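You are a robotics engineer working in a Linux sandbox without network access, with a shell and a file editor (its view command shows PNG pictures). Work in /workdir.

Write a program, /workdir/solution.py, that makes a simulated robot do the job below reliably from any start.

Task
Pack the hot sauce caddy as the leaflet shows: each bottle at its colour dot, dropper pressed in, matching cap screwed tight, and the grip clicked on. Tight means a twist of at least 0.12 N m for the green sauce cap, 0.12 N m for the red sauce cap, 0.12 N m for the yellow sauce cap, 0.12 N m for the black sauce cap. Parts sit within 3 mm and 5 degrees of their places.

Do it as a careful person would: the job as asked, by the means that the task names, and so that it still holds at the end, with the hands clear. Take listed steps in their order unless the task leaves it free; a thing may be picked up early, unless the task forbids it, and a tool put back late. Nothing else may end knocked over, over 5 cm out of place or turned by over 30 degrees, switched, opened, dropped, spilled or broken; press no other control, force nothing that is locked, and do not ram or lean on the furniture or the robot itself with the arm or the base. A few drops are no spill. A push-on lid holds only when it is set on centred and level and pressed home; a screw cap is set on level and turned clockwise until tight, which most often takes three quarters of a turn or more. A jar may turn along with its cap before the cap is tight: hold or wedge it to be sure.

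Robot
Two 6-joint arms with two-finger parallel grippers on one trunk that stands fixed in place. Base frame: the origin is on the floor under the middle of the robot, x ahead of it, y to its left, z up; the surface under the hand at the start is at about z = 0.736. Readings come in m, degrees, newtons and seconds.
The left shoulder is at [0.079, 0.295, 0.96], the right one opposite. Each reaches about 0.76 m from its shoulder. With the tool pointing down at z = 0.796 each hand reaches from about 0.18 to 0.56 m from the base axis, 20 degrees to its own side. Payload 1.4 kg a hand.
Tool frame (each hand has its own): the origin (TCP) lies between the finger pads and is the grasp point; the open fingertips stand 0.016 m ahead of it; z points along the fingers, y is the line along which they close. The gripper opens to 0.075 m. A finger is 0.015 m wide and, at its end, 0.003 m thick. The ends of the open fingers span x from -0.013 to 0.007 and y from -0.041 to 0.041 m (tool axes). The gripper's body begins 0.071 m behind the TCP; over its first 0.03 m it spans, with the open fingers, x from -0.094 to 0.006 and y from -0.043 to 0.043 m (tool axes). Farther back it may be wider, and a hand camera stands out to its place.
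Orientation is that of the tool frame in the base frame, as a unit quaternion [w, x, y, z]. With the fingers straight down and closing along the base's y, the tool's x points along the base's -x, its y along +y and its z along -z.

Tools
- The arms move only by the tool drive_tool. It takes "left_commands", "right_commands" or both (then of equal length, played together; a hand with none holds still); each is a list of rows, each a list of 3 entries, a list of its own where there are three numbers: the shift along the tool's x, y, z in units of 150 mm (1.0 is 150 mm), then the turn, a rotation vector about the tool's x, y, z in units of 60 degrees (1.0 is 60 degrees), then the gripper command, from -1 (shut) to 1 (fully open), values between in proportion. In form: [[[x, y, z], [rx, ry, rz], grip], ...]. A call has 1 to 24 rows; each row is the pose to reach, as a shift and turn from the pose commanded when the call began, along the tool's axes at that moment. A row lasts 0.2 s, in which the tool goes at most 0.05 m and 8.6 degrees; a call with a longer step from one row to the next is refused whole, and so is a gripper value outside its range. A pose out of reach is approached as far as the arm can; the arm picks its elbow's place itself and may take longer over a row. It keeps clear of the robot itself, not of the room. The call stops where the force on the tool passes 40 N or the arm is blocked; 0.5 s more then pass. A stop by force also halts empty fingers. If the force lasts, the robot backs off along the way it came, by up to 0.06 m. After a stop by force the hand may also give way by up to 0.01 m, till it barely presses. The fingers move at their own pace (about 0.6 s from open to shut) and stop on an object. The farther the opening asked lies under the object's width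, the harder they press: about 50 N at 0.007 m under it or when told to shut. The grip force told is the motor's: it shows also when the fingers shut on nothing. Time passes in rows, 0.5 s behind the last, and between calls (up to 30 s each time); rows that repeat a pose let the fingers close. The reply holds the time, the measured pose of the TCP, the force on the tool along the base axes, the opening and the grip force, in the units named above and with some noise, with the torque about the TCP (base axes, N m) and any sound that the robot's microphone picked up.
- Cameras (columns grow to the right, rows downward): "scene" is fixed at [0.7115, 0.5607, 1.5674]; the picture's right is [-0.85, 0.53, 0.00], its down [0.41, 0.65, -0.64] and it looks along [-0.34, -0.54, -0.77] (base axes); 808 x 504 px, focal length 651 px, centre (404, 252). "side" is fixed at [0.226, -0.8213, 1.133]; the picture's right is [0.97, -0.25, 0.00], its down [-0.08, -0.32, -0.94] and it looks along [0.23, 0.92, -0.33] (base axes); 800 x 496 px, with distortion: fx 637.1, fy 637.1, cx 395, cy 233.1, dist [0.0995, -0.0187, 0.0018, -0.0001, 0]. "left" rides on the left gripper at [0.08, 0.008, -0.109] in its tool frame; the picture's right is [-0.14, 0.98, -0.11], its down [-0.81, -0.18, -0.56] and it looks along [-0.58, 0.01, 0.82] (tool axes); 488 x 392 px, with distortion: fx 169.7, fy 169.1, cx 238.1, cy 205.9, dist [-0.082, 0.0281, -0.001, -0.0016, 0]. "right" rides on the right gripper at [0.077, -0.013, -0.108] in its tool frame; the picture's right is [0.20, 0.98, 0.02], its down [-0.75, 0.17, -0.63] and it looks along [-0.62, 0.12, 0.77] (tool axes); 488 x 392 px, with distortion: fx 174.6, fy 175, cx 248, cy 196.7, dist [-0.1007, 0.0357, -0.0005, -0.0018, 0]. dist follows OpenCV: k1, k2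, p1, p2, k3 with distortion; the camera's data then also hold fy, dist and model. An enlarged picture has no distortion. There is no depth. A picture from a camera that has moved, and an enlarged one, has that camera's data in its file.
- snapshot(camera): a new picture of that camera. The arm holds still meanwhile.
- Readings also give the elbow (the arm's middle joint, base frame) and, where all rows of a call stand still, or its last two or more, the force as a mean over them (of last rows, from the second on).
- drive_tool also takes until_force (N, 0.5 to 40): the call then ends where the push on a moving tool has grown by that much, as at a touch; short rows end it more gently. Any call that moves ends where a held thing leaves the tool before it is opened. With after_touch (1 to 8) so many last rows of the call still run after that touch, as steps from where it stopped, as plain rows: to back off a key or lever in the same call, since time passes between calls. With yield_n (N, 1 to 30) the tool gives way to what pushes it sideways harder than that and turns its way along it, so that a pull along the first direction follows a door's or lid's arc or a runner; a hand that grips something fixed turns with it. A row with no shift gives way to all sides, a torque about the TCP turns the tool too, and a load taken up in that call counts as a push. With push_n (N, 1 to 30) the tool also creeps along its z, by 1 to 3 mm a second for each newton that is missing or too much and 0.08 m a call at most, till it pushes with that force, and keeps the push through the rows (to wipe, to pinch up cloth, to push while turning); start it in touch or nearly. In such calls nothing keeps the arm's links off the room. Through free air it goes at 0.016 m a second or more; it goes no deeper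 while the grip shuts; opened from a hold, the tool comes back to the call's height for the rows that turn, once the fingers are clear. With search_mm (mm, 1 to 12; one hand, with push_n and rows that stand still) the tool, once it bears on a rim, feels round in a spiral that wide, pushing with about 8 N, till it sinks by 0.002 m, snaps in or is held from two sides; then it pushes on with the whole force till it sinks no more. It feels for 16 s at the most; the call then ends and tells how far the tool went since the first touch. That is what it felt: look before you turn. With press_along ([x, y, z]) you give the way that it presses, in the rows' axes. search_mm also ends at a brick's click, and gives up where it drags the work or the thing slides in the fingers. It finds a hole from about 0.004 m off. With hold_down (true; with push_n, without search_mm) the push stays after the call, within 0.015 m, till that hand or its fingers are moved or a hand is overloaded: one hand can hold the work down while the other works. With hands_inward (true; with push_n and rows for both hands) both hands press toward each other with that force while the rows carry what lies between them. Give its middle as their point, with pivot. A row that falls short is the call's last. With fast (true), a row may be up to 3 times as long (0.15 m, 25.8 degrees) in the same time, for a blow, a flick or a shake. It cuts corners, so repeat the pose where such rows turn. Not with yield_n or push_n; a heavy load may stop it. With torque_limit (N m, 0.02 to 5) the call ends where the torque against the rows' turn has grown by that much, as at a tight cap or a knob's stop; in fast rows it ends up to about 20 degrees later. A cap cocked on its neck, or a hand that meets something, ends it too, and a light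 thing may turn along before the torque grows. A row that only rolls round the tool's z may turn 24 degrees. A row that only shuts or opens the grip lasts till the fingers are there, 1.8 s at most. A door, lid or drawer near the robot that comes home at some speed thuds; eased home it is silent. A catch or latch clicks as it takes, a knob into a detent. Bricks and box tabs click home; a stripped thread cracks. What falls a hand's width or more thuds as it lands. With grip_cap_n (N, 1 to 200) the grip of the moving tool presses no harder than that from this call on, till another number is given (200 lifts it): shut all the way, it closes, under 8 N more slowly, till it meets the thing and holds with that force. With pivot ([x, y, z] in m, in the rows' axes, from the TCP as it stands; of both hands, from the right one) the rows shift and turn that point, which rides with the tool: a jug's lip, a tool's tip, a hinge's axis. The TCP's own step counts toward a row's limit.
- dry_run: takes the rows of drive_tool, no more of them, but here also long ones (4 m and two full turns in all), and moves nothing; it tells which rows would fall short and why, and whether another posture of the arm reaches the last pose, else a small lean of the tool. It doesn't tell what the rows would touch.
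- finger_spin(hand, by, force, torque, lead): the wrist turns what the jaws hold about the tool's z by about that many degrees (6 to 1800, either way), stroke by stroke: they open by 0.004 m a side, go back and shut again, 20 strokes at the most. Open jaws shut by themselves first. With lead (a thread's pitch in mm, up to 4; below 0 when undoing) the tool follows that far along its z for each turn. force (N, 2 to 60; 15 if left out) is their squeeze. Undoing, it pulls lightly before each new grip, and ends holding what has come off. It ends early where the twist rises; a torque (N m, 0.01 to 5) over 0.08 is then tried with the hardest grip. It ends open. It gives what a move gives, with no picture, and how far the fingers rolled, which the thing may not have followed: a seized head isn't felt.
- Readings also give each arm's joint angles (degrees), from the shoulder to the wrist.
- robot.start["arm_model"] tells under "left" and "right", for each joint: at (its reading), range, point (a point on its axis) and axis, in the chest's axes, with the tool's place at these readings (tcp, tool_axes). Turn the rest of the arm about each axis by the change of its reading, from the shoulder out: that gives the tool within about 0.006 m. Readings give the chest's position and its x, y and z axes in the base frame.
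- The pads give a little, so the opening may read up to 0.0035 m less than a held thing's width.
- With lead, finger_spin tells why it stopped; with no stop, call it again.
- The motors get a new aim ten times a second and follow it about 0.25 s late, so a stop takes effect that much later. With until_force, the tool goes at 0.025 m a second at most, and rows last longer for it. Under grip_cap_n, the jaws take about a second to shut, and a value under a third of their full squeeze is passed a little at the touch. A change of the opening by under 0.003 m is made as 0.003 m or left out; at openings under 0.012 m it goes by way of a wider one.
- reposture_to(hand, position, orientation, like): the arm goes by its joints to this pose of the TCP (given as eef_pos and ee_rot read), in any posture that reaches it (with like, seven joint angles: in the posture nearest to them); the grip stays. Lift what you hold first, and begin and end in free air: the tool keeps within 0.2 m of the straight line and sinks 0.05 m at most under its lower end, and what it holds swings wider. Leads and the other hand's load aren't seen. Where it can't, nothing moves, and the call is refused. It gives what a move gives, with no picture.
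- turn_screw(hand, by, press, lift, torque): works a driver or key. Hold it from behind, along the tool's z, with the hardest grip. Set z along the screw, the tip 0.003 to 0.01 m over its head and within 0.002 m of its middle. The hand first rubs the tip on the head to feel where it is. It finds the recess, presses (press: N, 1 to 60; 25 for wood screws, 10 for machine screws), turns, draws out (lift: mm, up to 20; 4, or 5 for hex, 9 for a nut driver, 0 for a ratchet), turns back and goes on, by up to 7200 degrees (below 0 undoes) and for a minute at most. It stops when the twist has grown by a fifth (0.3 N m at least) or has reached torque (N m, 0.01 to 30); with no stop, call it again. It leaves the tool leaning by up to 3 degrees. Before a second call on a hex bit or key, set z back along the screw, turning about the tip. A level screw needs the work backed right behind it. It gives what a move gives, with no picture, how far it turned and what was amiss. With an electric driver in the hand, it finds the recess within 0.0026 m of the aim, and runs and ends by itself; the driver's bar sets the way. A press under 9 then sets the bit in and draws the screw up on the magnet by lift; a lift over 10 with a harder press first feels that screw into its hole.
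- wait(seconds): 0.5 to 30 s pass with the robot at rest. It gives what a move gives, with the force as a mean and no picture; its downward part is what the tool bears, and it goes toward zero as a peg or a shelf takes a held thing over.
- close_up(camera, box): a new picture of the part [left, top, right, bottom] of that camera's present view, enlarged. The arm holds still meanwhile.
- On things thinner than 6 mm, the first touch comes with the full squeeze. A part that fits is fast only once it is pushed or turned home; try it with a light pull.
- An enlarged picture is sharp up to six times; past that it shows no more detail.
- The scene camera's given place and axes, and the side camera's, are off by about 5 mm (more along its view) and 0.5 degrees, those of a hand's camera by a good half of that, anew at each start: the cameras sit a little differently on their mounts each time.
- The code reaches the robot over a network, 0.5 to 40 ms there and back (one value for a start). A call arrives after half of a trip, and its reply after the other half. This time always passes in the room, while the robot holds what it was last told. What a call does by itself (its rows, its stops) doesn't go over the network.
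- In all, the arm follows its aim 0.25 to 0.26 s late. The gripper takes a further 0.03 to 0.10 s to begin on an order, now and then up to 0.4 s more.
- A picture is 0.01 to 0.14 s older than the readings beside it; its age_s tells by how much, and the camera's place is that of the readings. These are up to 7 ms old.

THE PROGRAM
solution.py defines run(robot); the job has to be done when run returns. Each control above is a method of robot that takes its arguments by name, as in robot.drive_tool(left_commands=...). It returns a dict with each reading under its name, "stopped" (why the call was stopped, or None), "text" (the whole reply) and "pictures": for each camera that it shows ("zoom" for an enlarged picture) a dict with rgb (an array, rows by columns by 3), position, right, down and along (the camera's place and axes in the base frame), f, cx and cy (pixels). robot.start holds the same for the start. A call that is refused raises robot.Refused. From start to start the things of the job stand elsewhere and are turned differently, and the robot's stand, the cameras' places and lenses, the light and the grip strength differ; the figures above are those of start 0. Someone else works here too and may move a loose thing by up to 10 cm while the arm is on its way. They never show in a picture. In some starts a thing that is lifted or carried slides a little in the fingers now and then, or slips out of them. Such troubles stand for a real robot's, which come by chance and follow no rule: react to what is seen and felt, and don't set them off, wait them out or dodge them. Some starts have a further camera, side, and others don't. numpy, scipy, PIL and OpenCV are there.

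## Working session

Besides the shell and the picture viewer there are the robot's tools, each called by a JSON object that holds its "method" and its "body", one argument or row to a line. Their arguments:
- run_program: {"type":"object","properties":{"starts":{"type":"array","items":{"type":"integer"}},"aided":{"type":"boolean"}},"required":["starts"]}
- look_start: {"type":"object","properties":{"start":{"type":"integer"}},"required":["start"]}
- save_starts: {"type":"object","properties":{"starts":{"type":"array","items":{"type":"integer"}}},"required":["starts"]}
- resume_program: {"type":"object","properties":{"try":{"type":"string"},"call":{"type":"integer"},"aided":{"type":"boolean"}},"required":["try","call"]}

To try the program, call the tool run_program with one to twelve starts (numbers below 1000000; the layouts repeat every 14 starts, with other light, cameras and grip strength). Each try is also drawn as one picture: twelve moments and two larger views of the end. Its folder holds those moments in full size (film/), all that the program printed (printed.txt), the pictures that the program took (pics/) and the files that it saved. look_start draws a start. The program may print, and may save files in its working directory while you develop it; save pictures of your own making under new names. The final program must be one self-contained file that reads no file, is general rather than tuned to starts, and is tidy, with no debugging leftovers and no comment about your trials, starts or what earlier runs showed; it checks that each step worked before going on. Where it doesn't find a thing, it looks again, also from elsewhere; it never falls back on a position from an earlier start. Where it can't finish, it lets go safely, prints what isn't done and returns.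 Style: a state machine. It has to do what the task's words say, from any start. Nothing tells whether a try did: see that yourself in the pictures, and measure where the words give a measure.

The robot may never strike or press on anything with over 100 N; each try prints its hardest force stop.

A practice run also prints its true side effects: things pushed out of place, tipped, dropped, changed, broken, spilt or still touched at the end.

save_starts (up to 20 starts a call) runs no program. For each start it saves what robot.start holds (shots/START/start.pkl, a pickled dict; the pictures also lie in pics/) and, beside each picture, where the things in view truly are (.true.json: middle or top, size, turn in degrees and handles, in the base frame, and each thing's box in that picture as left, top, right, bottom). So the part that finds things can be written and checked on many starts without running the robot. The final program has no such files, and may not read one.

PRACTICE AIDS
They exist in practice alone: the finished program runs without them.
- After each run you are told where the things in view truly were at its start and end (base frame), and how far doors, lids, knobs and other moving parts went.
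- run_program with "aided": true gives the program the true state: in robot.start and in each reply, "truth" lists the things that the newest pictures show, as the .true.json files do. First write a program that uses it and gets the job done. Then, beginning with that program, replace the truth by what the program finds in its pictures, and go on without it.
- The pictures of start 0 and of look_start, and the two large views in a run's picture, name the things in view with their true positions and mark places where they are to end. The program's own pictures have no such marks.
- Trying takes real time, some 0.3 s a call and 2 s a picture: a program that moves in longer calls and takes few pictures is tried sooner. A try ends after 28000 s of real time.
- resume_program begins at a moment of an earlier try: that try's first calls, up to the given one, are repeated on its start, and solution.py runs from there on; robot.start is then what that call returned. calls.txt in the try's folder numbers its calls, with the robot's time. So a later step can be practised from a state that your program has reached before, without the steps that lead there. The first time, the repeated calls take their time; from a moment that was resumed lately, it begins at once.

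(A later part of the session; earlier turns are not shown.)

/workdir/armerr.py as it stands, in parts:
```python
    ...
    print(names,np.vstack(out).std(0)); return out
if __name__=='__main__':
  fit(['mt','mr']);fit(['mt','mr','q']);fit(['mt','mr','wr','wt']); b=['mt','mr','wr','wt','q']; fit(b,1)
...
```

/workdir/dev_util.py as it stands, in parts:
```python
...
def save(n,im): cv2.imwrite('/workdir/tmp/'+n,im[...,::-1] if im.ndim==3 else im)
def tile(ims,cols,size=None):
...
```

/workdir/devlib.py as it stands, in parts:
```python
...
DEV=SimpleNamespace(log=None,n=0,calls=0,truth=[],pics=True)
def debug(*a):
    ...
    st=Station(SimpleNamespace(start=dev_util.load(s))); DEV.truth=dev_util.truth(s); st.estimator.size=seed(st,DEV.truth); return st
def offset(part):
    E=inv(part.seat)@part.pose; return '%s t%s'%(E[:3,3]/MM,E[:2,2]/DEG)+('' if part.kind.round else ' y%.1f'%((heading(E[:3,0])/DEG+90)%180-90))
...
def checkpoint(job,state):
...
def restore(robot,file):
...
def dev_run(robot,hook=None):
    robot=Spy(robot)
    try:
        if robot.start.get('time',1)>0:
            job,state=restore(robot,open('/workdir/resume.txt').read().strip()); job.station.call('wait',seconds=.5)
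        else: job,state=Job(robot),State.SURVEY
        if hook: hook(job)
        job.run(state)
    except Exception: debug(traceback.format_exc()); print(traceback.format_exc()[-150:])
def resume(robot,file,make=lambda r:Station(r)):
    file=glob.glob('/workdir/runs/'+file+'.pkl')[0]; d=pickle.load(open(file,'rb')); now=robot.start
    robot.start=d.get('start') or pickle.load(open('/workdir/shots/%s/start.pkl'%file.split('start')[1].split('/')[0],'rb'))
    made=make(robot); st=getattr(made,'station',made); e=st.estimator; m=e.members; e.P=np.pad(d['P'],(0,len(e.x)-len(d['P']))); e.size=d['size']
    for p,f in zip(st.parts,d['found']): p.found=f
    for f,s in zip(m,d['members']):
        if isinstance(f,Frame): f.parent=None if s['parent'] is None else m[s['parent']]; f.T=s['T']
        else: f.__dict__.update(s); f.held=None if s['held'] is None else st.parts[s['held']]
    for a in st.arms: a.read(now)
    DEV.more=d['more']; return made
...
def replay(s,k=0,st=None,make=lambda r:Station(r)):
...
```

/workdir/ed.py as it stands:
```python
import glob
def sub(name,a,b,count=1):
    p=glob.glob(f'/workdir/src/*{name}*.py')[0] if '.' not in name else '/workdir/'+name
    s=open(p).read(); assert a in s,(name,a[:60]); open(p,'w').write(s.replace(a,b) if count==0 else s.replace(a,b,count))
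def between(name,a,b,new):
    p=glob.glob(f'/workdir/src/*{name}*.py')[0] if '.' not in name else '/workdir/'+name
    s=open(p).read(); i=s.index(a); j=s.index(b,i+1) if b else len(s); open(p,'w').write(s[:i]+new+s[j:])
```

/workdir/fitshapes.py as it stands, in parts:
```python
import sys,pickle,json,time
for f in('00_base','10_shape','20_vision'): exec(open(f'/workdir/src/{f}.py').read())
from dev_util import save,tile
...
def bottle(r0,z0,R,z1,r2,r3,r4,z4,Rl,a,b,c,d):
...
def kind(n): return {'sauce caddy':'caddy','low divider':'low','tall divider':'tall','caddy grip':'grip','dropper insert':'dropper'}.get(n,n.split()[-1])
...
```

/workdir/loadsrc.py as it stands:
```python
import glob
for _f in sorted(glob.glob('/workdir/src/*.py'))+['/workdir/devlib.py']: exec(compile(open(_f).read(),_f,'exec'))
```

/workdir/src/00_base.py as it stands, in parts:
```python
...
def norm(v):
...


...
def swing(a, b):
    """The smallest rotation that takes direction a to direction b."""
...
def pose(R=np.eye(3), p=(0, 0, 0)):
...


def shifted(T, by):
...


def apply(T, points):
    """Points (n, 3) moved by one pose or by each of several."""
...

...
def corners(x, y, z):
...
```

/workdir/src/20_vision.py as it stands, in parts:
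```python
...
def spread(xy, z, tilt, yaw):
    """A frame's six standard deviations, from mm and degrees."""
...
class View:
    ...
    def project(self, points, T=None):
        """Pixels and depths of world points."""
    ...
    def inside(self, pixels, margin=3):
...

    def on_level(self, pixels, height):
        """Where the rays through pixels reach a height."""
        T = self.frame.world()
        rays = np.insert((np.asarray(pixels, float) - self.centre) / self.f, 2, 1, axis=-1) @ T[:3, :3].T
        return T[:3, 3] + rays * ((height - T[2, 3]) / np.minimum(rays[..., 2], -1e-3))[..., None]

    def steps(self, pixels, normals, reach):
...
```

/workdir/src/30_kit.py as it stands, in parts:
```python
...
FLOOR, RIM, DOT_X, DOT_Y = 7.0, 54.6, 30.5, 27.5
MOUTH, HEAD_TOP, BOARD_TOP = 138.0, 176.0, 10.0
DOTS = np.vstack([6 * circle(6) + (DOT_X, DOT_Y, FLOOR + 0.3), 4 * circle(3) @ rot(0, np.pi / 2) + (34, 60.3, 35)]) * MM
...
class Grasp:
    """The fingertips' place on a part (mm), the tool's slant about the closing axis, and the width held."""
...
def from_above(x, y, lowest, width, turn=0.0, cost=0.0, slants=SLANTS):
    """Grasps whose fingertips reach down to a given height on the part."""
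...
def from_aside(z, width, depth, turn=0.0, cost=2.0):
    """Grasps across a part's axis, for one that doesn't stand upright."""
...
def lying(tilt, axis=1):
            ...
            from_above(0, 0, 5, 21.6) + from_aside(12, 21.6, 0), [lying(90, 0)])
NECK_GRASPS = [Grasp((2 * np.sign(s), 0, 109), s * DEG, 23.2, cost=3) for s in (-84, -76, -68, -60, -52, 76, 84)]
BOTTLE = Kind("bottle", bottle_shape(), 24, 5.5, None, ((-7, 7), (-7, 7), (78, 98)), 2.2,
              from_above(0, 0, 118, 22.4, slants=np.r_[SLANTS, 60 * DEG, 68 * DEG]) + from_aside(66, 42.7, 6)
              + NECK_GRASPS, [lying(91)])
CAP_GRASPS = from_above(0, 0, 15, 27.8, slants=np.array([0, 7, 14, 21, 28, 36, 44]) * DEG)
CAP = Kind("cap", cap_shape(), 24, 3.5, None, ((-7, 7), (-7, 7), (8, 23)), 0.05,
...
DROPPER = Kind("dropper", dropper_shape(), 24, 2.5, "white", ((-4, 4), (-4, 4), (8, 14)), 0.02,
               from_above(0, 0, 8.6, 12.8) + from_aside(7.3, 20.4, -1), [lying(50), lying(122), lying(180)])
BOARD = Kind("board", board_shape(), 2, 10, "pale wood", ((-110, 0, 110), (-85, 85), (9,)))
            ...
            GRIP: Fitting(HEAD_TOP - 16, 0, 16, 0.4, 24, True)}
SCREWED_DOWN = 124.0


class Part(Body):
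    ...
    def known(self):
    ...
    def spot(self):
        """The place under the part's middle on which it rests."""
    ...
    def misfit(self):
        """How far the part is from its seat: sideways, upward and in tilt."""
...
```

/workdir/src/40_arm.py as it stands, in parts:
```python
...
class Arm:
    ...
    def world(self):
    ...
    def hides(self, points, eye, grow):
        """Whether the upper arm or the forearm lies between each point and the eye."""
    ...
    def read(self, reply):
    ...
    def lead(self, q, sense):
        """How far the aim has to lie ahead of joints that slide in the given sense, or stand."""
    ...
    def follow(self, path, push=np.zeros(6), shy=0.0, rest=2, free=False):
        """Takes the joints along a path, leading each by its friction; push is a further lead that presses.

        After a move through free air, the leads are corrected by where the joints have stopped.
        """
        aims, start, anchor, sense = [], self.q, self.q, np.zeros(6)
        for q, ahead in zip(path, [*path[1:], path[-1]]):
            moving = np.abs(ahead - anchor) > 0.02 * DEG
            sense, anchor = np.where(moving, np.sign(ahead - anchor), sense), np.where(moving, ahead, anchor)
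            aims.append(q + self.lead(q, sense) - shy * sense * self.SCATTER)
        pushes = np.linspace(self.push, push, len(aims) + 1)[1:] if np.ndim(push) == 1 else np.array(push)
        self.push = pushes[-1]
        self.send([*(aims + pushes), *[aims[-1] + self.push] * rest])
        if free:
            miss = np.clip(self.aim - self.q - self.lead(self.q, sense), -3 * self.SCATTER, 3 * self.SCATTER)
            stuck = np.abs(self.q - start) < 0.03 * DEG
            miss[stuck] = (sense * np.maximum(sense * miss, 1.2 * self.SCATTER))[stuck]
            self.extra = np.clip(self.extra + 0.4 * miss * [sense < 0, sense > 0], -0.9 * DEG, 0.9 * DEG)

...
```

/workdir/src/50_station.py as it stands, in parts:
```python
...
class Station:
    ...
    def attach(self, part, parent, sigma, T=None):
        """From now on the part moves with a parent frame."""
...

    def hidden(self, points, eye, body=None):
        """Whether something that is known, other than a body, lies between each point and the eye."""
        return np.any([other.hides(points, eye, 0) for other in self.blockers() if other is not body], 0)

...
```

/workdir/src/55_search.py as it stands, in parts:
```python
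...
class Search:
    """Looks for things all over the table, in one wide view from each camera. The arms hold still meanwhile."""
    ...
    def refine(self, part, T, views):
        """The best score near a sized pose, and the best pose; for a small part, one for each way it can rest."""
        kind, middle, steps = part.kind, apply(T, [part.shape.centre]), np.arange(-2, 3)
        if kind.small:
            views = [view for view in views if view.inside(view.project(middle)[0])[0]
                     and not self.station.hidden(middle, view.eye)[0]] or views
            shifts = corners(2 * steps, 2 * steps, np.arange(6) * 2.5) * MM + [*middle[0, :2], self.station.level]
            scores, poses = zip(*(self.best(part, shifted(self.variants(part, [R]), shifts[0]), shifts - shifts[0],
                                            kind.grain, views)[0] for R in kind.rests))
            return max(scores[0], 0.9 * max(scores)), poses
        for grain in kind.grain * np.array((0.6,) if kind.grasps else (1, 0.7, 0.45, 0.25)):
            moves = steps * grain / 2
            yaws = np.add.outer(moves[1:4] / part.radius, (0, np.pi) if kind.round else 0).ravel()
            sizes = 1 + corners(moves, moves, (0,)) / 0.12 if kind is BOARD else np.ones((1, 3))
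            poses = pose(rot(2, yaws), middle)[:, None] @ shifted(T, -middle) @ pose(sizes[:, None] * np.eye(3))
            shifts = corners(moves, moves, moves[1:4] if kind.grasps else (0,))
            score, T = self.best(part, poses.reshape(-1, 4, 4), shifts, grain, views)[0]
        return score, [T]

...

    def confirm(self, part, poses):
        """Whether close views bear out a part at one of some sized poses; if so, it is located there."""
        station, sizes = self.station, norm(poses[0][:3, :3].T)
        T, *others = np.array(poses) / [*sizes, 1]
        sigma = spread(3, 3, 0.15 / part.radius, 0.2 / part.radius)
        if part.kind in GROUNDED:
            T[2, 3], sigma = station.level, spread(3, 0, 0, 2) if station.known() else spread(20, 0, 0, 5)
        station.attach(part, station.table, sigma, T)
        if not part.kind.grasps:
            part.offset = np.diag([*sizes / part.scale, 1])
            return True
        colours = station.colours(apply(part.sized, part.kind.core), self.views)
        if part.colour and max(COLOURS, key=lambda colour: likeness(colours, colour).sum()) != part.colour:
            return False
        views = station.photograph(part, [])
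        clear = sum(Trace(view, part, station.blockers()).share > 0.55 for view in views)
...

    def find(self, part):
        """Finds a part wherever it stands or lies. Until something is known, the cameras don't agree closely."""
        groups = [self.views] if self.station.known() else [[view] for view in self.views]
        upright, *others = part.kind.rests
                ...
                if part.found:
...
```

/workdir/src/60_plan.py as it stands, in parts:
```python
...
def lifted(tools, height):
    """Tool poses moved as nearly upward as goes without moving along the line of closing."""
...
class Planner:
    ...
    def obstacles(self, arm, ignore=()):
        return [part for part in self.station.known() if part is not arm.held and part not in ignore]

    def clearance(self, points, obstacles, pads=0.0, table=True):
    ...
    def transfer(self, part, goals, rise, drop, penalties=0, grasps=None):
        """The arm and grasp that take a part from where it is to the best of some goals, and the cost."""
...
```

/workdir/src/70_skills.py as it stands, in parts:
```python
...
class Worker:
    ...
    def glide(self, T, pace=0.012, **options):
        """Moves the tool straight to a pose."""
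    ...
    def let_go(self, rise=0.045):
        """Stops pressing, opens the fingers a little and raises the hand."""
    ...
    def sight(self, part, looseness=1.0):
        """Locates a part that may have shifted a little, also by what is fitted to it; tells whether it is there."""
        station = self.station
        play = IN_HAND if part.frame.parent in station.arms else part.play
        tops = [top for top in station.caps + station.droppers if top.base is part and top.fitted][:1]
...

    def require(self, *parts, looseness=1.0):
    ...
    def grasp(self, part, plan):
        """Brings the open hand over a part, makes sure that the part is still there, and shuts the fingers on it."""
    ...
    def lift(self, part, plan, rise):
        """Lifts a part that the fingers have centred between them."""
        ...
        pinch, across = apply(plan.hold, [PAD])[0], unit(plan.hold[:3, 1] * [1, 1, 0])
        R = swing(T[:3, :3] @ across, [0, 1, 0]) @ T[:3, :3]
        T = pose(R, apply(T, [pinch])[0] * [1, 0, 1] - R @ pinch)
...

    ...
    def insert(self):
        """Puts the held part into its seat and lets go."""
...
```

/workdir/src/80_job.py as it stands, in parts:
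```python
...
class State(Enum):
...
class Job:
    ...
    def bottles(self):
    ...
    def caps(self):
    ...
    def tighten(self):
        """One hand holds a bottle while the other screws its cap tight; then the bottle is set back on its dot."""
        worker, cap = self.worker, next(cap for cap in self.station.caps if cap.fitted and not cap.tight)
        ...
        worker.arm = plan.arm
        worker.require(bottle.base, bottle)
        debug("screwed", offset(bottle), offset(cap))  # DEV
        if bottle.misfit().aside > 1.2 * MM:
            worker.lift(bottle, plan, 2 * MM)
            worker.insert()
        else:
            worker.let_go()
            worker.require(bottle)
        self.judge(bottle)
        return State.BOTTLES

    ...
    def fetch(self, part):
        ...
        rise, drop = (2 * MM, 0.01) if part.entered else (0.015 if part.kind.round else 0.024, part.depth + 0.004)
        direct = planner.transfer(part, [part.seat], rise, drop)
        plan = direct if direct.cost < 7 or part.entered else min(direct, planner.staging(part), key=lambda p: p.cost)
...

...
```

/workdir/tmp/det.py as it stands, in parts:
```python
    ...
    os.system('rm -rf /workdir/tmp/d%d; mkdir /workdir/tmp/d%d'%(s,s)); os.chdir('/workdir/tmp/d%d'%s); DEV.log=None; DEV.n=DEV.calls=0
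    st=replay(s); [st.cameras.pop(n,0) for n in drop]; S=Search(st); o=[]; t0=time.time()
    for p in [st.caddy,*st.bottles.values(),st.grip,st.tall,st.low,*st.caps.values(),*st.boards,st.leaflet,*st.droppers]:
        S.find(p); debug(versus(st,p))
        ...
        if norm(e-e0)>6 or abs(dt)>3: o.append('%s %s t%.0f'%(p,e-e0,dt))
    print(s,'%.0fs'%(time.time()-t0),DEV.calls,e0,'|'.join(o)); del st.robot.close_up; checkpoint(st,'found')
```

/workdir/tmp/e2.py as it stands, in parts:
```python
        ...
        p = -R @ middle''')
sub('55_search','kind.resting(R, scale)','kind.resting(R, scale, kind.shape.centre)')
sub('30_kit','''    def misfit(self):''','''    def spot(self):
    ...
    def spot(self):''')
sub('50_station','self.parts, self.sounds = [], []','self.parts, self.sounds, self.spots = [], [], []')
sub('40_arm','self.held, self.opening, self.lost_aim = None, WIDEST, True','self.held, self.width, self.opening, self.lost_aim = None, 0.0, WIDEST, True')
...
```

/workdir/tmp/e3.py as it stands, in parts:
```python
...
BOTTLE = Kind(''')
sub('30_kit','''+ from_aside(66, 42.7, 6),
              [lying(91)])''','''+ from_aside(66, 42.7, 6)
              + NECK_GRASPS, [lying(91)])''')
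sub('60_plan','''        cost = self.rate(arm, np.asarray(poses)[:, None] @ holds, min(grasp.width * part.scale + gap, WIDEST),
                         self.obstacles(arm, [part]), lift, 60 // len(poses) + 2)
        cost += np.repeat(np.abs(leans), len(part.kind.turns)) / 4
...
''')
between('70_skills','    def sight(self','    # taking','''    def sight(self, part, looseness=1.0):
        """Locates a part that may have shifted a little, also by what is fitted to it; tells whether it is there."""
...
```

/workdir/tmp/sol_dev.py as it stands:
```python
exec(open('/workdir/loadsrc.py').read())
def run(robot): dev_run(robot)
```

```bash
cd /workdir && cat > tmp/e4.py <<'EOF'
import sys; sys.path.insert(0,'/workdir')
from ed import *
sub('70_skills','''        R = swing(T[:3, :3] @ across''','''        pinch -= across * (across @ pinch) * (part.kind is not CADDY)
        R = swing(T[:3, :3] @ across''')
sub('30_kit','''NECK_GRASPS = [Grasp((2 * np.sign(s), 0, 109), s * DEG, 23.2, cost=3) for s in (-84, -76, -68, -60, -52, 76, 84)]
''','')
sub('30_kit','''+ from_aside(66, 42.7, 6)
              + NECK_GRASPS, [lying(91)])
''','''+ from_aside(66, 42.7, 6),
              [lying(91)])
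SHOULDER_GRASPS = [Grasp((2 * np.sign(s), 0, 109), s * DEG, 28.5) for s in (-84, -76, -68, -60, -52, 76, 84)]
CAPPED_GRASPS = from_above(0, 0, SCREWED_DOWN + 12, 27.8)
''')
sub('30_kit','SCREWED_DOWN = 124.0\n','')
sub('30_kit','MOUTH, HEAD_TOP, BOARD_TOP = 138.0, 176.0, 10.0','MOUTH, SCREWED_DOWN, HEAD_TOP, BOARD_TOP = 138.0, 124.0, 176.0, 10.0')
sub('30_kit','from_above(0, 0, 8.6, 12.8)','from_above(0, 0, 10.2, 12.8)')
sub('60_plan','NECK_GRASPS','SHOULDER_GRASPS',0)
sub('60_plan','''        return [part for part in self.station.known() if part is not arm.held and part not in ignore]
''','''        """All that is known but for some parts, the arm's load, and what sits on them."""
        spared = [arm.held, *ignore]
        return [part for part in self.station.known() if part not in spared and not (part.entered and part.base in spared)]
''')
sub('80_job','''        worker.require(bottle.base, bottle)
        debug("screwed", offset(bottle), offset(cap))  # DEV
        if bottle.misfit().aside > 1.2 * MM:
            worker.lift(bottle, plan, 2 * MM)
            worker.insert()
        else:
            worker.let_go()
            worker.require(bottle)
''','''        worker.let_go()
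        worker.require(bottle.base, bottle)
''')
sub('80_job','screws its cap tight; then the bottle is set back on its dot.','screws its cap tight.')
sub('80_job','''        direct = planner.transfer(part, [part.seat], rise, drop)''','''        capped = any(cap.base is part and cap.tight for cap in self.station.caps)
        direct = planner.transfer(part, [part.seat], rise, drop, grasps=CAPPED_GRASPS if capped else None)''')
sub('40_arm','''        if free:
            miss =''','''        debug_move(self, start, path, sense, shy, free)  # DEV
        if free:
            miss =''')
sub('devlib.py','def offset(part):','''def debug_move(a,start,path,sense,shy,free):
    with open('moves.pkl','ab') as f: pickle.dump(dict(call=DEV.calls,side=a.side,start=start,path=np.array(path),sense=sense,shy=shy,free=free,q=a.q,aim=a.aim,push=a.push,extra=a.extra,lead=a.lead(a.q,sense),held=str(a.held),force=a.force,torque=a.torque,who=sys._getframe(2).f_code.co_name),f)
def offset(part):''')
EOF
python3 tmp/e4.py; echo /workdir/runs/030_start0/ck/0142.pkl > resume.txt; cat > solution.py <<'EOF'
exec(open('/workdir/loadsrc.py').read())
def hook(job):
    st=job.station; w=job.worker; part=st.low
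    def tr(tag):
        st.robot.snapshot(camera='scene'); a=w.arm
        debug(tag,apply(a.world(),[PAD])[0]/MM,a.force,[(t['name'][:7],np.int32(np.round(np.array(t['centre'])/MM)).tolist(),t['tilt']) for t in DEV.truth if t['name'] in('low divider','tall divider','caddy grip')])
    p=job.planner.transfer(part,[part.seat],.024,.05)
    sf=w.set_fingers
    def sf2(*a): tr('before'); sf(*a); tr('closed')
    w.set_fingers=sf2; w.grasp(part,p); w.lift(part,p,0); T=w.arm.world()
    for h in (2,4,7,10,14,18,24):
        w.glide(lifted(T,h*MM),.002); tr(h)
    raise SystemExit
def run(robot):
    try: dev_run(robot,hook)
    except SystemExit: pass
EOF
```

```text
(no output)
```

{"method": "resume_program", "body": {
  "try": "030_start0",
  "call": 142,
  "aided": true
}}

```text
start 0: the program ran to its end; ended at 101 s after 35 calls; force stops 0; side effects: sauce divider is still touched; picture: runs/031_start0/film.png
truly, at the start (base frame, m): sauce caddy middle [0.558, 0.03, 0.762], turned -17.0 degrees; low divider middle [0.569, -0.2, 0.767], turned 104.0 degrees; tall divider middle [0.617, -0.18, 0.829], turned 103.0 degrees; green sauce bottle middle [0.445, 0.283, 0.811], turned 23.0 degrees; red sauce bottle middle [0.43, 0.204, 0.811], turned 142.0 degrees; yellow sauce bottle middle [0.557, 0.163, 0.811], turned -61.0 degrees; black sauce bottle middle [0.575, 0.261, 0.811], turned 97.0 degrees; caddy grip middle [0.489, -0.159, 0.756], turned -138.0 degrees; dropper insert middle [0.422, -0.325, 0.744], turned -19.0 degrees; green sauce cap middle [0.352, 0.278, 0.76], turned -94.0 degrees; dropper insert middle [0.383, -0.286, 0.744], turned -66.0 degrees; red sauce cap middle [0.381, 0.375, 0.75], turned -63.0 degrees; dropper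 insert middle [0.552, -0.295, 0.753], turned -171.0 degrees; yellow sauce cap middle [0.368, 0.182, 0.76], turned -41.0 degrees; dropper insert middle [0.599, -0.323, 0.744], turned 120.0 degrees; black sauce cap middle [0.338, 0.138, 0.76], turned -128.0 degrees
truly, at the end (base frame, m): sauce caddy middle [0.389, -0.002, 0.762], turned 0.0 degrees; low divider middle [0.563, -0.201, 0.79], turned 104.0 degrees; tall divider middle [0.611, -0.181, 0.829], turned 103.0 degrees; green sauce bottle middle [0.445, 0.283, 0.811], turned 23.0 degrees; red sauce bottle middle [0.43, 0.204, 0.811], turned 142.0 degrees; yellow sauce bottle middle [0.557, 0.163, 0.811], turned -61.0 degrees; black sauce bottle middle [0.575, 0.261, 0.811], turned 97.0 degrees; caddy grip middle [0.484, -0.16, 0.756], turned -138.0 degrees; dropper insert middle [0.422, -0.325, 0.744], turned -19.0 degrees; green sauce cap middle [0.352, 0.278, 0.76], turned -94.0 degrees; dropper insert middle [0.383, -0.286, 0.744], turned -66.0 degrees; red sauce cap middle [0.381, 0.375, 0.75], turned -63.0 degrees; dropper insert middle [0.546, -0.295, 0.753], turned -171.0 degrees; yellow sauce cap middle [0.368, 0.182, 0.76], turned -41.0 degrees; dropper insert middle [0.599, -0.323, 0.744], turned 120.0 degrees; black sauce cap middle [0.338, 0.138, 0.76], turned -128.0 degrees
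```

```bash
cd /workdir && ./L 031_start0 0 900 190
```

```text
[157] before [565.1 -182.4 775.0] [-1.7 0.1 0.6] [('low div', [569, -200, 767], 0), ('tall di', [617, -180, 829], 0), ('caddy g', [489, -159, 756], 0)]
[159] closed [565.1 -182.4 775.0] [-0.0 -0.3 1.1] [('low div', [567, -201, 767], 3), ('tall di', [616, -180, 829], 0), ('caddy g', [489, -159, 756], 0)]
[159] grasp low divider [571.0 -198.1 768.4] yaw 104.7 tilt 0.3 | true [567.0 -201.0 767.0] yaw 104.0 tilt 3 miss 0.9 gap 5.0 of 5.6
[163] held low divider [569.4 -198.8 768.7] yaw 104.5 tilt 3.1 | true [567.0 -201.0 767.0] yaw 104.0 tilt 3 [1.4 -0.4 0.3] [-1.0 -0.7 -0.9]
[165] 2 [563.5 -182.1 775.6] [4.2 0.5 -1.9] [('low div', [566, -201, 767], 3), ('tall di', [614, -181, 829], 0), ('caddy g', [487, -159, 756], 0)]
[167] 4 [562.3 -182.3 775.7] [4.2 0.7 -2.3] [('low div', [564, -201, 767], 3), ('tall di', [613, -181, 829], 0), ('caddy g', [486, -159, 756], 0)]
[169] 7 [560.0 -182.6 776.1] [0.7 -0.0 -3.5] [('low div', [562, -202, 767], 3), ('tall di', [611, -181, 829], 0), ('caddy g', [483, -160, 756], 0)]
[171] 10 [559.9 -182.6 782.6] [0.0 -0.3 -1.7] [('low div', [562, -202, 774], 4), ('tall di', [611, -181, 829], 0), ('caddy g', [483, -160, 756], 0)]
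[173] 14 [560.6 -182.7 785.6] [1.2 -0.0 -1.4] [('low div', [562, -202, 777], 4), ('tall di', [611, -181, 829], 0), ('caddy g', [484, -160, 756], 0)]
[175] 18 [561.3 -182.6 792.0] [0.8 0.4 -1.9] [('low div', [564, -201, 784], 4), ('tall di', [611, -181, 829], 0), ('caddy g', [484, -160, 756], 0)]
[177] 24 [561.0 -182.6 798.5] [1.3 0.4 -1.6] [('low div', [563, -201, 790], 4), ('tall di', [611, -181, 829], 0), ('caddy g', [484, -160, 756], 0)]
```

```bash
cd /workdir && cp tmp/sol_dev.py solution.py && python3 - <<'EOF'
import sys; sys.path.insert(0,'/workdir')
from ed import *
sub('devlib.py',"    for p,f in zip(st.parts,d['found']): p.found=f\n","")
sub('devlib.py',"    for f,s in zip(m,d['members']):\n","    for f,s in zip(m[:m.index(st.table)+1],d['members']):\n")
s=open('tmp/det.py').read()
s=s.replace("[st.caddy,*st.bottles.values(),st.grip,st.tall,st.low,*st.caps.values(),*st.boards,st.leaflet,*st.droppers]","st.parts").replace("st=replay(s);","job=replay(s,make=Job); st=job.station;").replace("del st.robot.close_up; checkpoint(st,'found')","[c.__dict__.pop('panorama') for c in st.cameras.values()]; DEV.calls=0; checkpoint(job,State.CADDY)")
open('tmp/det.py','w').write(s)
EOF
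cd tmp; (python3 det.py - 0 1 2 3 4 5 6 > o1.txt 2>&1 &) ; python3 det.py - 7 8 9 10 11 12 > o2.txt 2>&1; sleep 20; cat o1.txt o2.txt | cut -c1-200
cat > bd.py <<'EOF'
exec(open('/workdir/loadsrc.py').read())
sys.path.insert(0,'/workdir'); import dev_util
def load(s):
    job,_=restore(SimpleNamespace(),'/workdir/tmp/d%d/ck/0000.pkl'%s); st=replay(s,st=job.station); return st,Search(st)
def draw(st,S,extra=()):
    X,Y=np.meshgrid(np.arange(.76,.2,-.002),np.arange(.62,-.04,-.002),indexing='ij'); P=np.stack([X,Y,0*X+st.level+.01],-1).reshape(-1,3); ims=[]
    for v in (S.views[0],):
        im=cv2.remap(v.rgb,np.float32(v.project(P)[0].reshape(*X.shape,2)),None,cv2.INTER_LINEAR); b=st.boards[1]
        c=apply(b.sized,np.array([(-134,-109,10),(134,-109,10),(134,109,10),(-134,109,10)])*MM)
        cv2.polylines(im,[np.int32(np.c_[(.62-c[:,1])/.002,(.76-c[:,0])/.002])],True,(0,0,255),1); ims.append(im)
    return np.hstack(ims)
if __name__=='__main__':
    dev_util.save('a.png',dev_util.tile([draw(*load(s)) for s in (0,2,4,6,10,9,8,12)],4))
EOF
python3 bd.py
```

```text
0 16s 63 [2.0 2.0 1.8] pa [ 543 -203] y15|bo [443 234] y1 [229 229]|le [706  46] y7
1 16s 63 [2.4 1.9 1.1] pa [ 517 -240] y-13|bo [516 205] y10 [265 236]|le [704 -96] y4
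2 15s 61 [2.4 2.2 0.9] pa [ 425 -257] y-14|bo [426 197] y164 [245 222]|le [ 632 -155] y-6
3 16s 62 [ 2.7 -3.8  2.3] pa [ 497 -172] y-8|bo [519 284] y175 [273 231]|le [694  70] y4
4 16s 64 [0.0 3.5 1.2] pa [ 448 -267] y-2|bo [439 188] y15 [246 183]|le [630 -74] y2
5 17s 63 [-1.9  2.7  2.3] tall divider [ 3.8 -9.4 -4.6] t0|low divider [ 3.1 -7.2 -4.2] t0|grip [ 3.3 -7.4 -4.9] t0|green cap [ 1.7 -3.5 -5.1] t2|red cap [-0.1 -2.1 -6.1] t0|yellow cap [ 1.1 -3.9 -5.5
6 17s 62 [ 3.6 -1.6 -0.3] pa [ 537 -179] y-10|bo [435 254] y22 [236 231]|le [706  31] y6
7 17s 63 [ 3.5 -0.1 -1.2] pa [ 477 -233] y4|bo [462 223] y6 [276 208]|le [676  45] y4
8 16s 61 [ 4.4  0.6 -0.5] pa [ 453 -323] y-6|bo [449 157] y169 [224 205]|le [ 644 -197] y-6
9 18s 63 [ 4.8  2.3 -0.5] pa [ 477 -193] y-17|bo [484 261] y175 [268 208]|le [698  15] y-4
10 28s 79 [1.2 1.3 2.7] pa [536 -77] y20|bo [428 395] y5 [283 219]|le [706 241] y4|MISSING dropper
11 19s 63 [ 4.1  2.7 -1.4] pa [ 461 -166] y10|bo [434 272] y5 [290 218]|le [614 103] y2
12 15s 64 [1.9 0.5 1.2] pa [ 451 -319] y-15|bo [439 162] y1 [267 214]|le [ 654 -121] y-6
```

View /workdir/tmp/a.png

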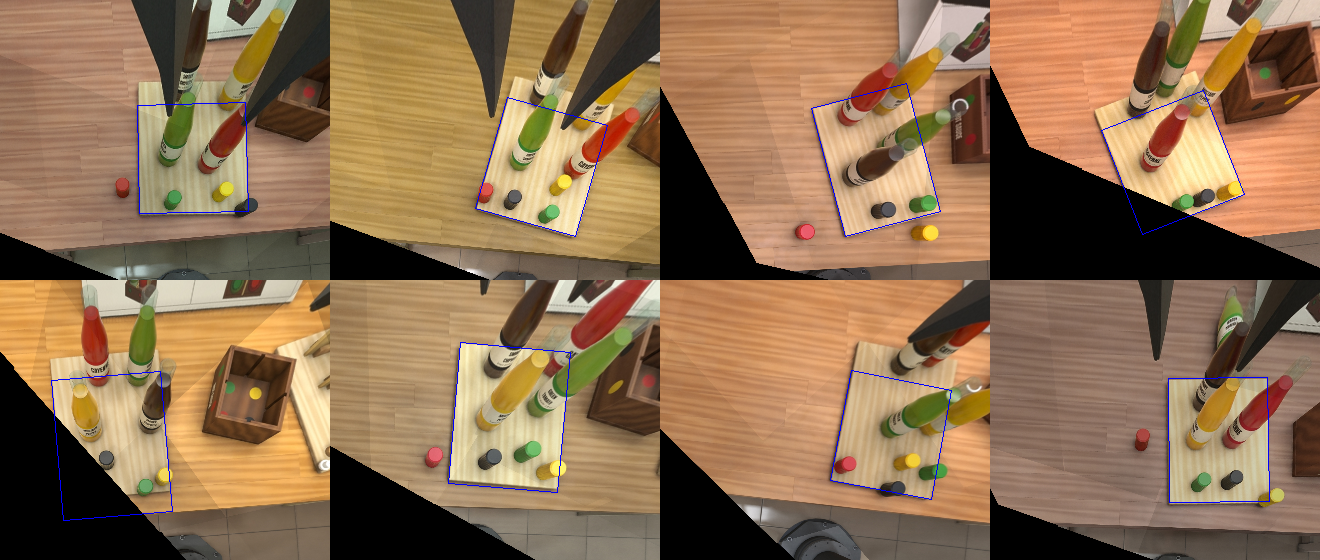

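```bash
cd /workdir && python3 - <<'EOF'
import sys; sys.path.insert(0,'/workdir')
from ed import *
sub('55_search','''    def confirm(self''','''    def trim(self, board):
        """Slides each side of a board in or out to where the views show its edge best."""
        station, reach = self.station, np.arange(-50, 51) * MM
        half, T = board.shape.vertices.max(0) * board.scale, board.frame.world()
        sides = half[[0, 1, 0, 1]]
        for span in (4, 1.5, 0.6):
            yaws, scores = np.linspace(-span, span, 7) * DEG, np.zeros((7, 4, len(reach)))
            for k, view in itertools.product(range(4), self.views):
                lines = corners(sides[k] + reach, np.linspace(-sides[k - 1], sides[k - 3], 24)[1:-1], half[2:])
                frames = T @ pose(rot(2, yaws + k * np.pi / 2))
                points = apply(frames, lines)
                inner, outer = (view.project(points + by * frames[:, None, :3, 0])[0] for by in (-2 * MM, 2 * MM))
                change = norm(np.subtract(*(cv2.remap(view.tone, np.float32(p), None, cv2.INTER_LINEAR)
                                            for p in (inner, outer))))
                seen = view.inside(inner[3]) & ~station.hidden(points[3], view.eye, board, 4 * MM)
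                change, seen = np.minimum(change * seen, 35).reshape(7, len(reach), -1), seen.reshape(len(reach), -1)
                scores[:, k] += change.sum(-1) / (seen.sum(-1) + 6)
            best = scores.max(2).sum(1).argmax()
            T, sides = T @ pose(rot(2, yaws[best])), sides + reach[scores[best].argmax(1)]
            reach = reach / 2
        station.attach(board, station.table, spread(3, 0, 0, 2), T @ pose(p=(*(sides[:2] - sides[2:]) / 2, 0)))
        board.offset = np.diag([*(sides[:2] + sides[2:]) / (2 * half[:2]), 1, 1])

    def confirm(self''')
sub('50_station','''    def hidden(self, points, eye, body=None):''','''    def hidden(self, points, eye, body=None, grow=0.0):''')
sub('50_station','other.hides(points, eye, 0) for','other.hides(points, eye, grow) for')
sub('55_search','''            sizes = 1 + corners(moves, moves, (0,)) / 0.12 if kind is BOARD else np.ones((1, 3))
            poses = pose(rot(2, yaws), middle)[:, None] @ shifted(T, -middle) @ pose(sizes[:, None] * np.eye(3))
            shifts = corners(moves, moves, moves[1:4] if kind.grasps else (0,))
            score, T = self.best(part, poses.reshape(-1, 4, 4), shifts, grain, views)[0]''','''            shifts = corners(moves, moves, moves[1:4] if kind.grasps else (0,))
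            score, T = self.best(part, pose(rot(2, yaws), middle) @ shifted(T, -middle), shifts, grain, views)[0]''')
sub('55_search','''        station, sizes = self.station, norm(poses[0][:3, :3].T)
        T, *others = np.array(poses) / [*sizes, 1]''','''        station = self.station
        T, *others = np.array(poses) / [*[part.scale] * 3, 1]''')
sub('55_search','''        if not part.kind.grasps:
            part.offset = np.diag([*sizes / part.scale, 1])
            return True''','''        if part.kind is BOARD:
            self.trim(part)
        if not part.kind.grasps:
            return True''')
EOF
cd tmp; cat > t.py <<'EOF'
__name__='x'; exec(open('bd.py').read()); ims=[]
for s in range(13):
    st,S=load(s); o=[]
    for b in st.boards[::-1]:
        b.found=False; b.offset=np.eye(4); S.find(b); p=b.pose
        if b.kind is PARTS_BOARD: S.trim(b)
        o+=[np.int32(b.pose[:2,3]/MM),np.diag(b.offset)[:2]*b.shape.vertices.max(0)[:2]*2000]
    print(s,'%.3f'%st.scale,*o,(b.pose-p)[:2,3]/MM); ims.append(draw(st,S)[::2,::2])
dev_util.save('a.png',dev_util.tile(ims,7))
EOF
python3 t.py
```

```text
0 0.945 [466 234] [278.8 228.0] [ 522 -204] [250.5 146.1] [-20.5  -0.6]
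1 0.938 [496 202] [308.5 234.5] [ 511 -238] [261.3 156.8] [-4.5  1.0]
2 0.939 [447 190] [295.7 220.9] [ 407 -244] [220.9 164.1] [-19.0  13.2]
3 0.959 [519 286] [272.2 231.6] [ 481 -160] [265.9 160.8] [-15.7  11.6]
4 1.073 [ 430 -536] [310.0 265.3] [ 421 -231] [229.1 215.0] [-27.0  36.6]
5 1.059 [554 236] [304.4 193.4] [ 467 -212] [256.4 202.1] [-17.3  -9.1]
6 0.945 [455 262] [284.4 228.8] [ 532 -173] [188.9 156.7] [-5.3  6.6]
7 1.015 [442 219] [237.2 207.7] [ 448 -208] [229.3 204.8] [-28.6  24.7]
8 0.993 [481 150] [284.9 202.9] [ 429 -285] [231.5 205.2] [-23.2  37.6]
9 1.054 [488 261] [260.4 208.7] [ 441 -210] [234.1 168.9] [-36.1 -16.3]
10 0.992 [436 397] [219.1 219.8] [535 -95] [261.7 193.4] [41.6 -4.5]
11 0.992 [432 272] [292.2 217.7] [ 444 -186] [260.7 202.2] [-16.6 -19.9]
12 0.926 [439 163] [267.2 214.2] [ 431 -310] [221.0 147.6] [-20.6   8.3]
```

```bash
cd /workdir && python3 - <<'EOF'
import sys; sys.path.insert(0,'/workdir')
from ed import *
between('55_search','    def trim(self','    def confirm(self','''    def outline(self, board):
        """Finds the sides of the board on which bottles and caps stand, as the clearest straight edges round them."""
        station, half = self.station, board.shape.vertices.max(0) * board.scale
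        spots = [part.spot() for part in station.bottles + station.caps if part.found]
        spots = [spot for spot in spots if spot[2] > station.level + half[2] / 2]
        if not spots:
            return False
        T = pose(p=(*np.mean(spots, 0)[:2], station.level))
        sides, reach = np.full(4, 0.08), np.arange(50, 240, 1.5) * MM
        for span, count in ((42, 29), (3, 7), (0.8, 5)):
            yaws, scores = np.linspace(-span, span, count) * DEG, np.zeros((count, 4, len(reach)))
            for k, view in itertools.product(range(4), self.views):
                frames = T @ pose(rot(2, yaws + k * np.pi / 2))
                points = apply(frames, corners(reach, np.linspace(-sides[k - 1], sides[k - 3], 18)[1:-1], half[2:]))
                inner, outer = (np.float32(view.project(points + by * frames[:, None, :3, 0])[0]) for by in (-0.002, 0.002))
                change = np.subtract(*(cv2.remap(view.tone, p, None, cv2.INTER_LINEAR) for p in (inner, outer)))
                seen = view.shows(inner) & view.shows(outer)
                seen[seen] = ~station.hidden(points[seen], view.eye, board, 4 * MM)
                change = (change * seen[..., None]).reshape(count, len(reach), -1, 3).mean(2)
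                scores[:, k] += np.sqrt(norm(change) + 4) * (reach > apply(inv(frames), spots)[..., :1].max(1))
            best = scores.max(2).sum(1).argmax()
            T, sides = T @ pose(rot(2, yaws[best])), reach[scores[best].argmax(1)]
        station.attach(board, station.table, spread(3, 0, 0, 2), T @ pose(p=(*(sides[:2] - sides[2:]) / 2, 0)))
        board.offset = np.diag([*(sides[:2] + sides[2:]) / (2 * half[:2]), 1, 1])
        return True

''')
sub('55_search','''        if part.kind is BOARD:
            self.trim(part)
''','')
sub('55_search','''        groups = [self.views] if''','''        if part.kind is BOARD:
            part.found = self.outline(part)
            return
        groups = [self.views] if''')
sub('20_vision','''    def on_level(self, pixels, height):
        """Where the rays through pixels reach a height."""
        T = self.frame.world()
        rays = np.insert((np.asarray(pixels, float) - self.centre) / self.f, 2, 1, axis=-1) @ T[:3, :3].T
        return T[:3, 3] + rays * ((height - T[2, 3]) / np.minimum(rays[..., 2], -1e-3))[..., None]
''','''    def shows(self, pixels):
        """Whether each of a grid of pixels is on the picture, of which a wide view may leave parts blank."""
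        return cv2.remap(self.rgb, pixels, None, cv2.INTER_NEAREST).max(-1) > 6
''')
EOF
cd tmp; cat > t.py <<'EOF'
__name__='x'; exec(open('bd.py').read()); ims=[]
for s in range(13):
    st,S=load(s); b=st.boards[1]; t=time.time()
    b.found=False; b.offset=np.eye(4); S.find(b)
    print(s,'%.1f'%(time.time()-t),np.int32(b.pose[:2,3]/MM),np.diag(b.offset)[:2]*b.shape.vertices.max(0)[:2]*2000*st.scale,end=' | '); ims.append(cv2.resize(draw(st,S),None,fx=.8,fy=.8,interpolation=cv2.INTER_AREA))
dev_util.save('a.png',dev_util.tile(ims,5))
EOF
python3 t.py
```

```text
0 3.8 [466 234] [266.5 215.5] | 1 3.6 [496 203] [287.5 220.0] | 2 3.6 [447 190] [277.0 208.0] | 3 3.8 [519 285] [263.5 223.0] | 4 4.3 [439 185] [265.0 202.0] | 5 4.0 [553 237] [322.0 206.5] | 6 3.5 [456 261] [268.0 218.5] | 7 3.8 [462 223] [281.5 212.5] | 8 3.7 [480 150] [284.5 202.0] | 9 3.8 [488 261] [275.5 220.0] | 10 3.7 [507 403] [359.5 217.0] | 11 4.2 [433 272] [290.5 218.5] | 12 3.5 [439 163] [248.5 199.0] | 
```

View /workdir/tmp/a.png

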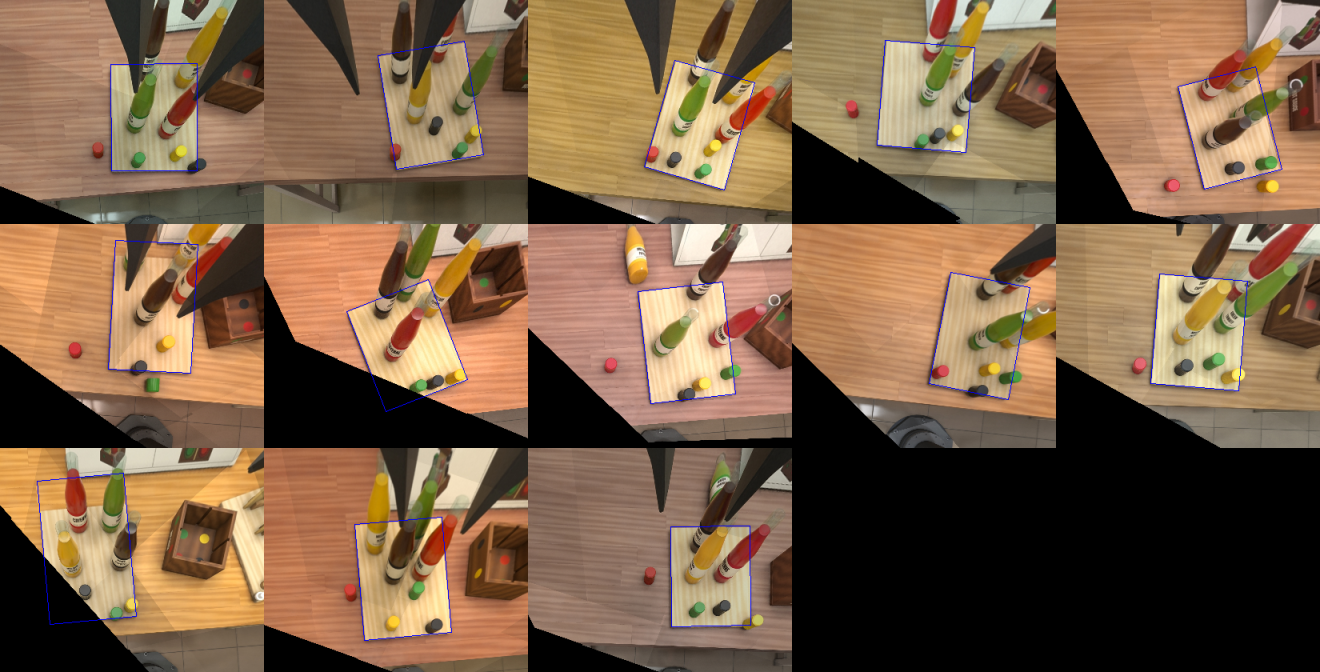

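```bash
cd /workdir && ls && wc -l src/*.py
```

```text
L
__pycache__
armerr.py
armerr2.py
dev_util.py
devlib.py
dims.json
ed.py
finger.json
fitfinger.py
fitshapes.py
kin.py
loadsrc.py
m.py
mont.py
ov.py
pics
resume.txt
runs
shots
solution.py
src
start0
tmp
   102 src/00_base.py
   115 src/10_shape.py
   397 src/20_vision.py
   284 src/30_kit.py
   294 src/40_arm.py
   196 src/50_station.py
   149 src/55_search.py
   230 src/60_plan.py
   305 src/70_skills.py
   251 src/80_job.py
  2323 total
```

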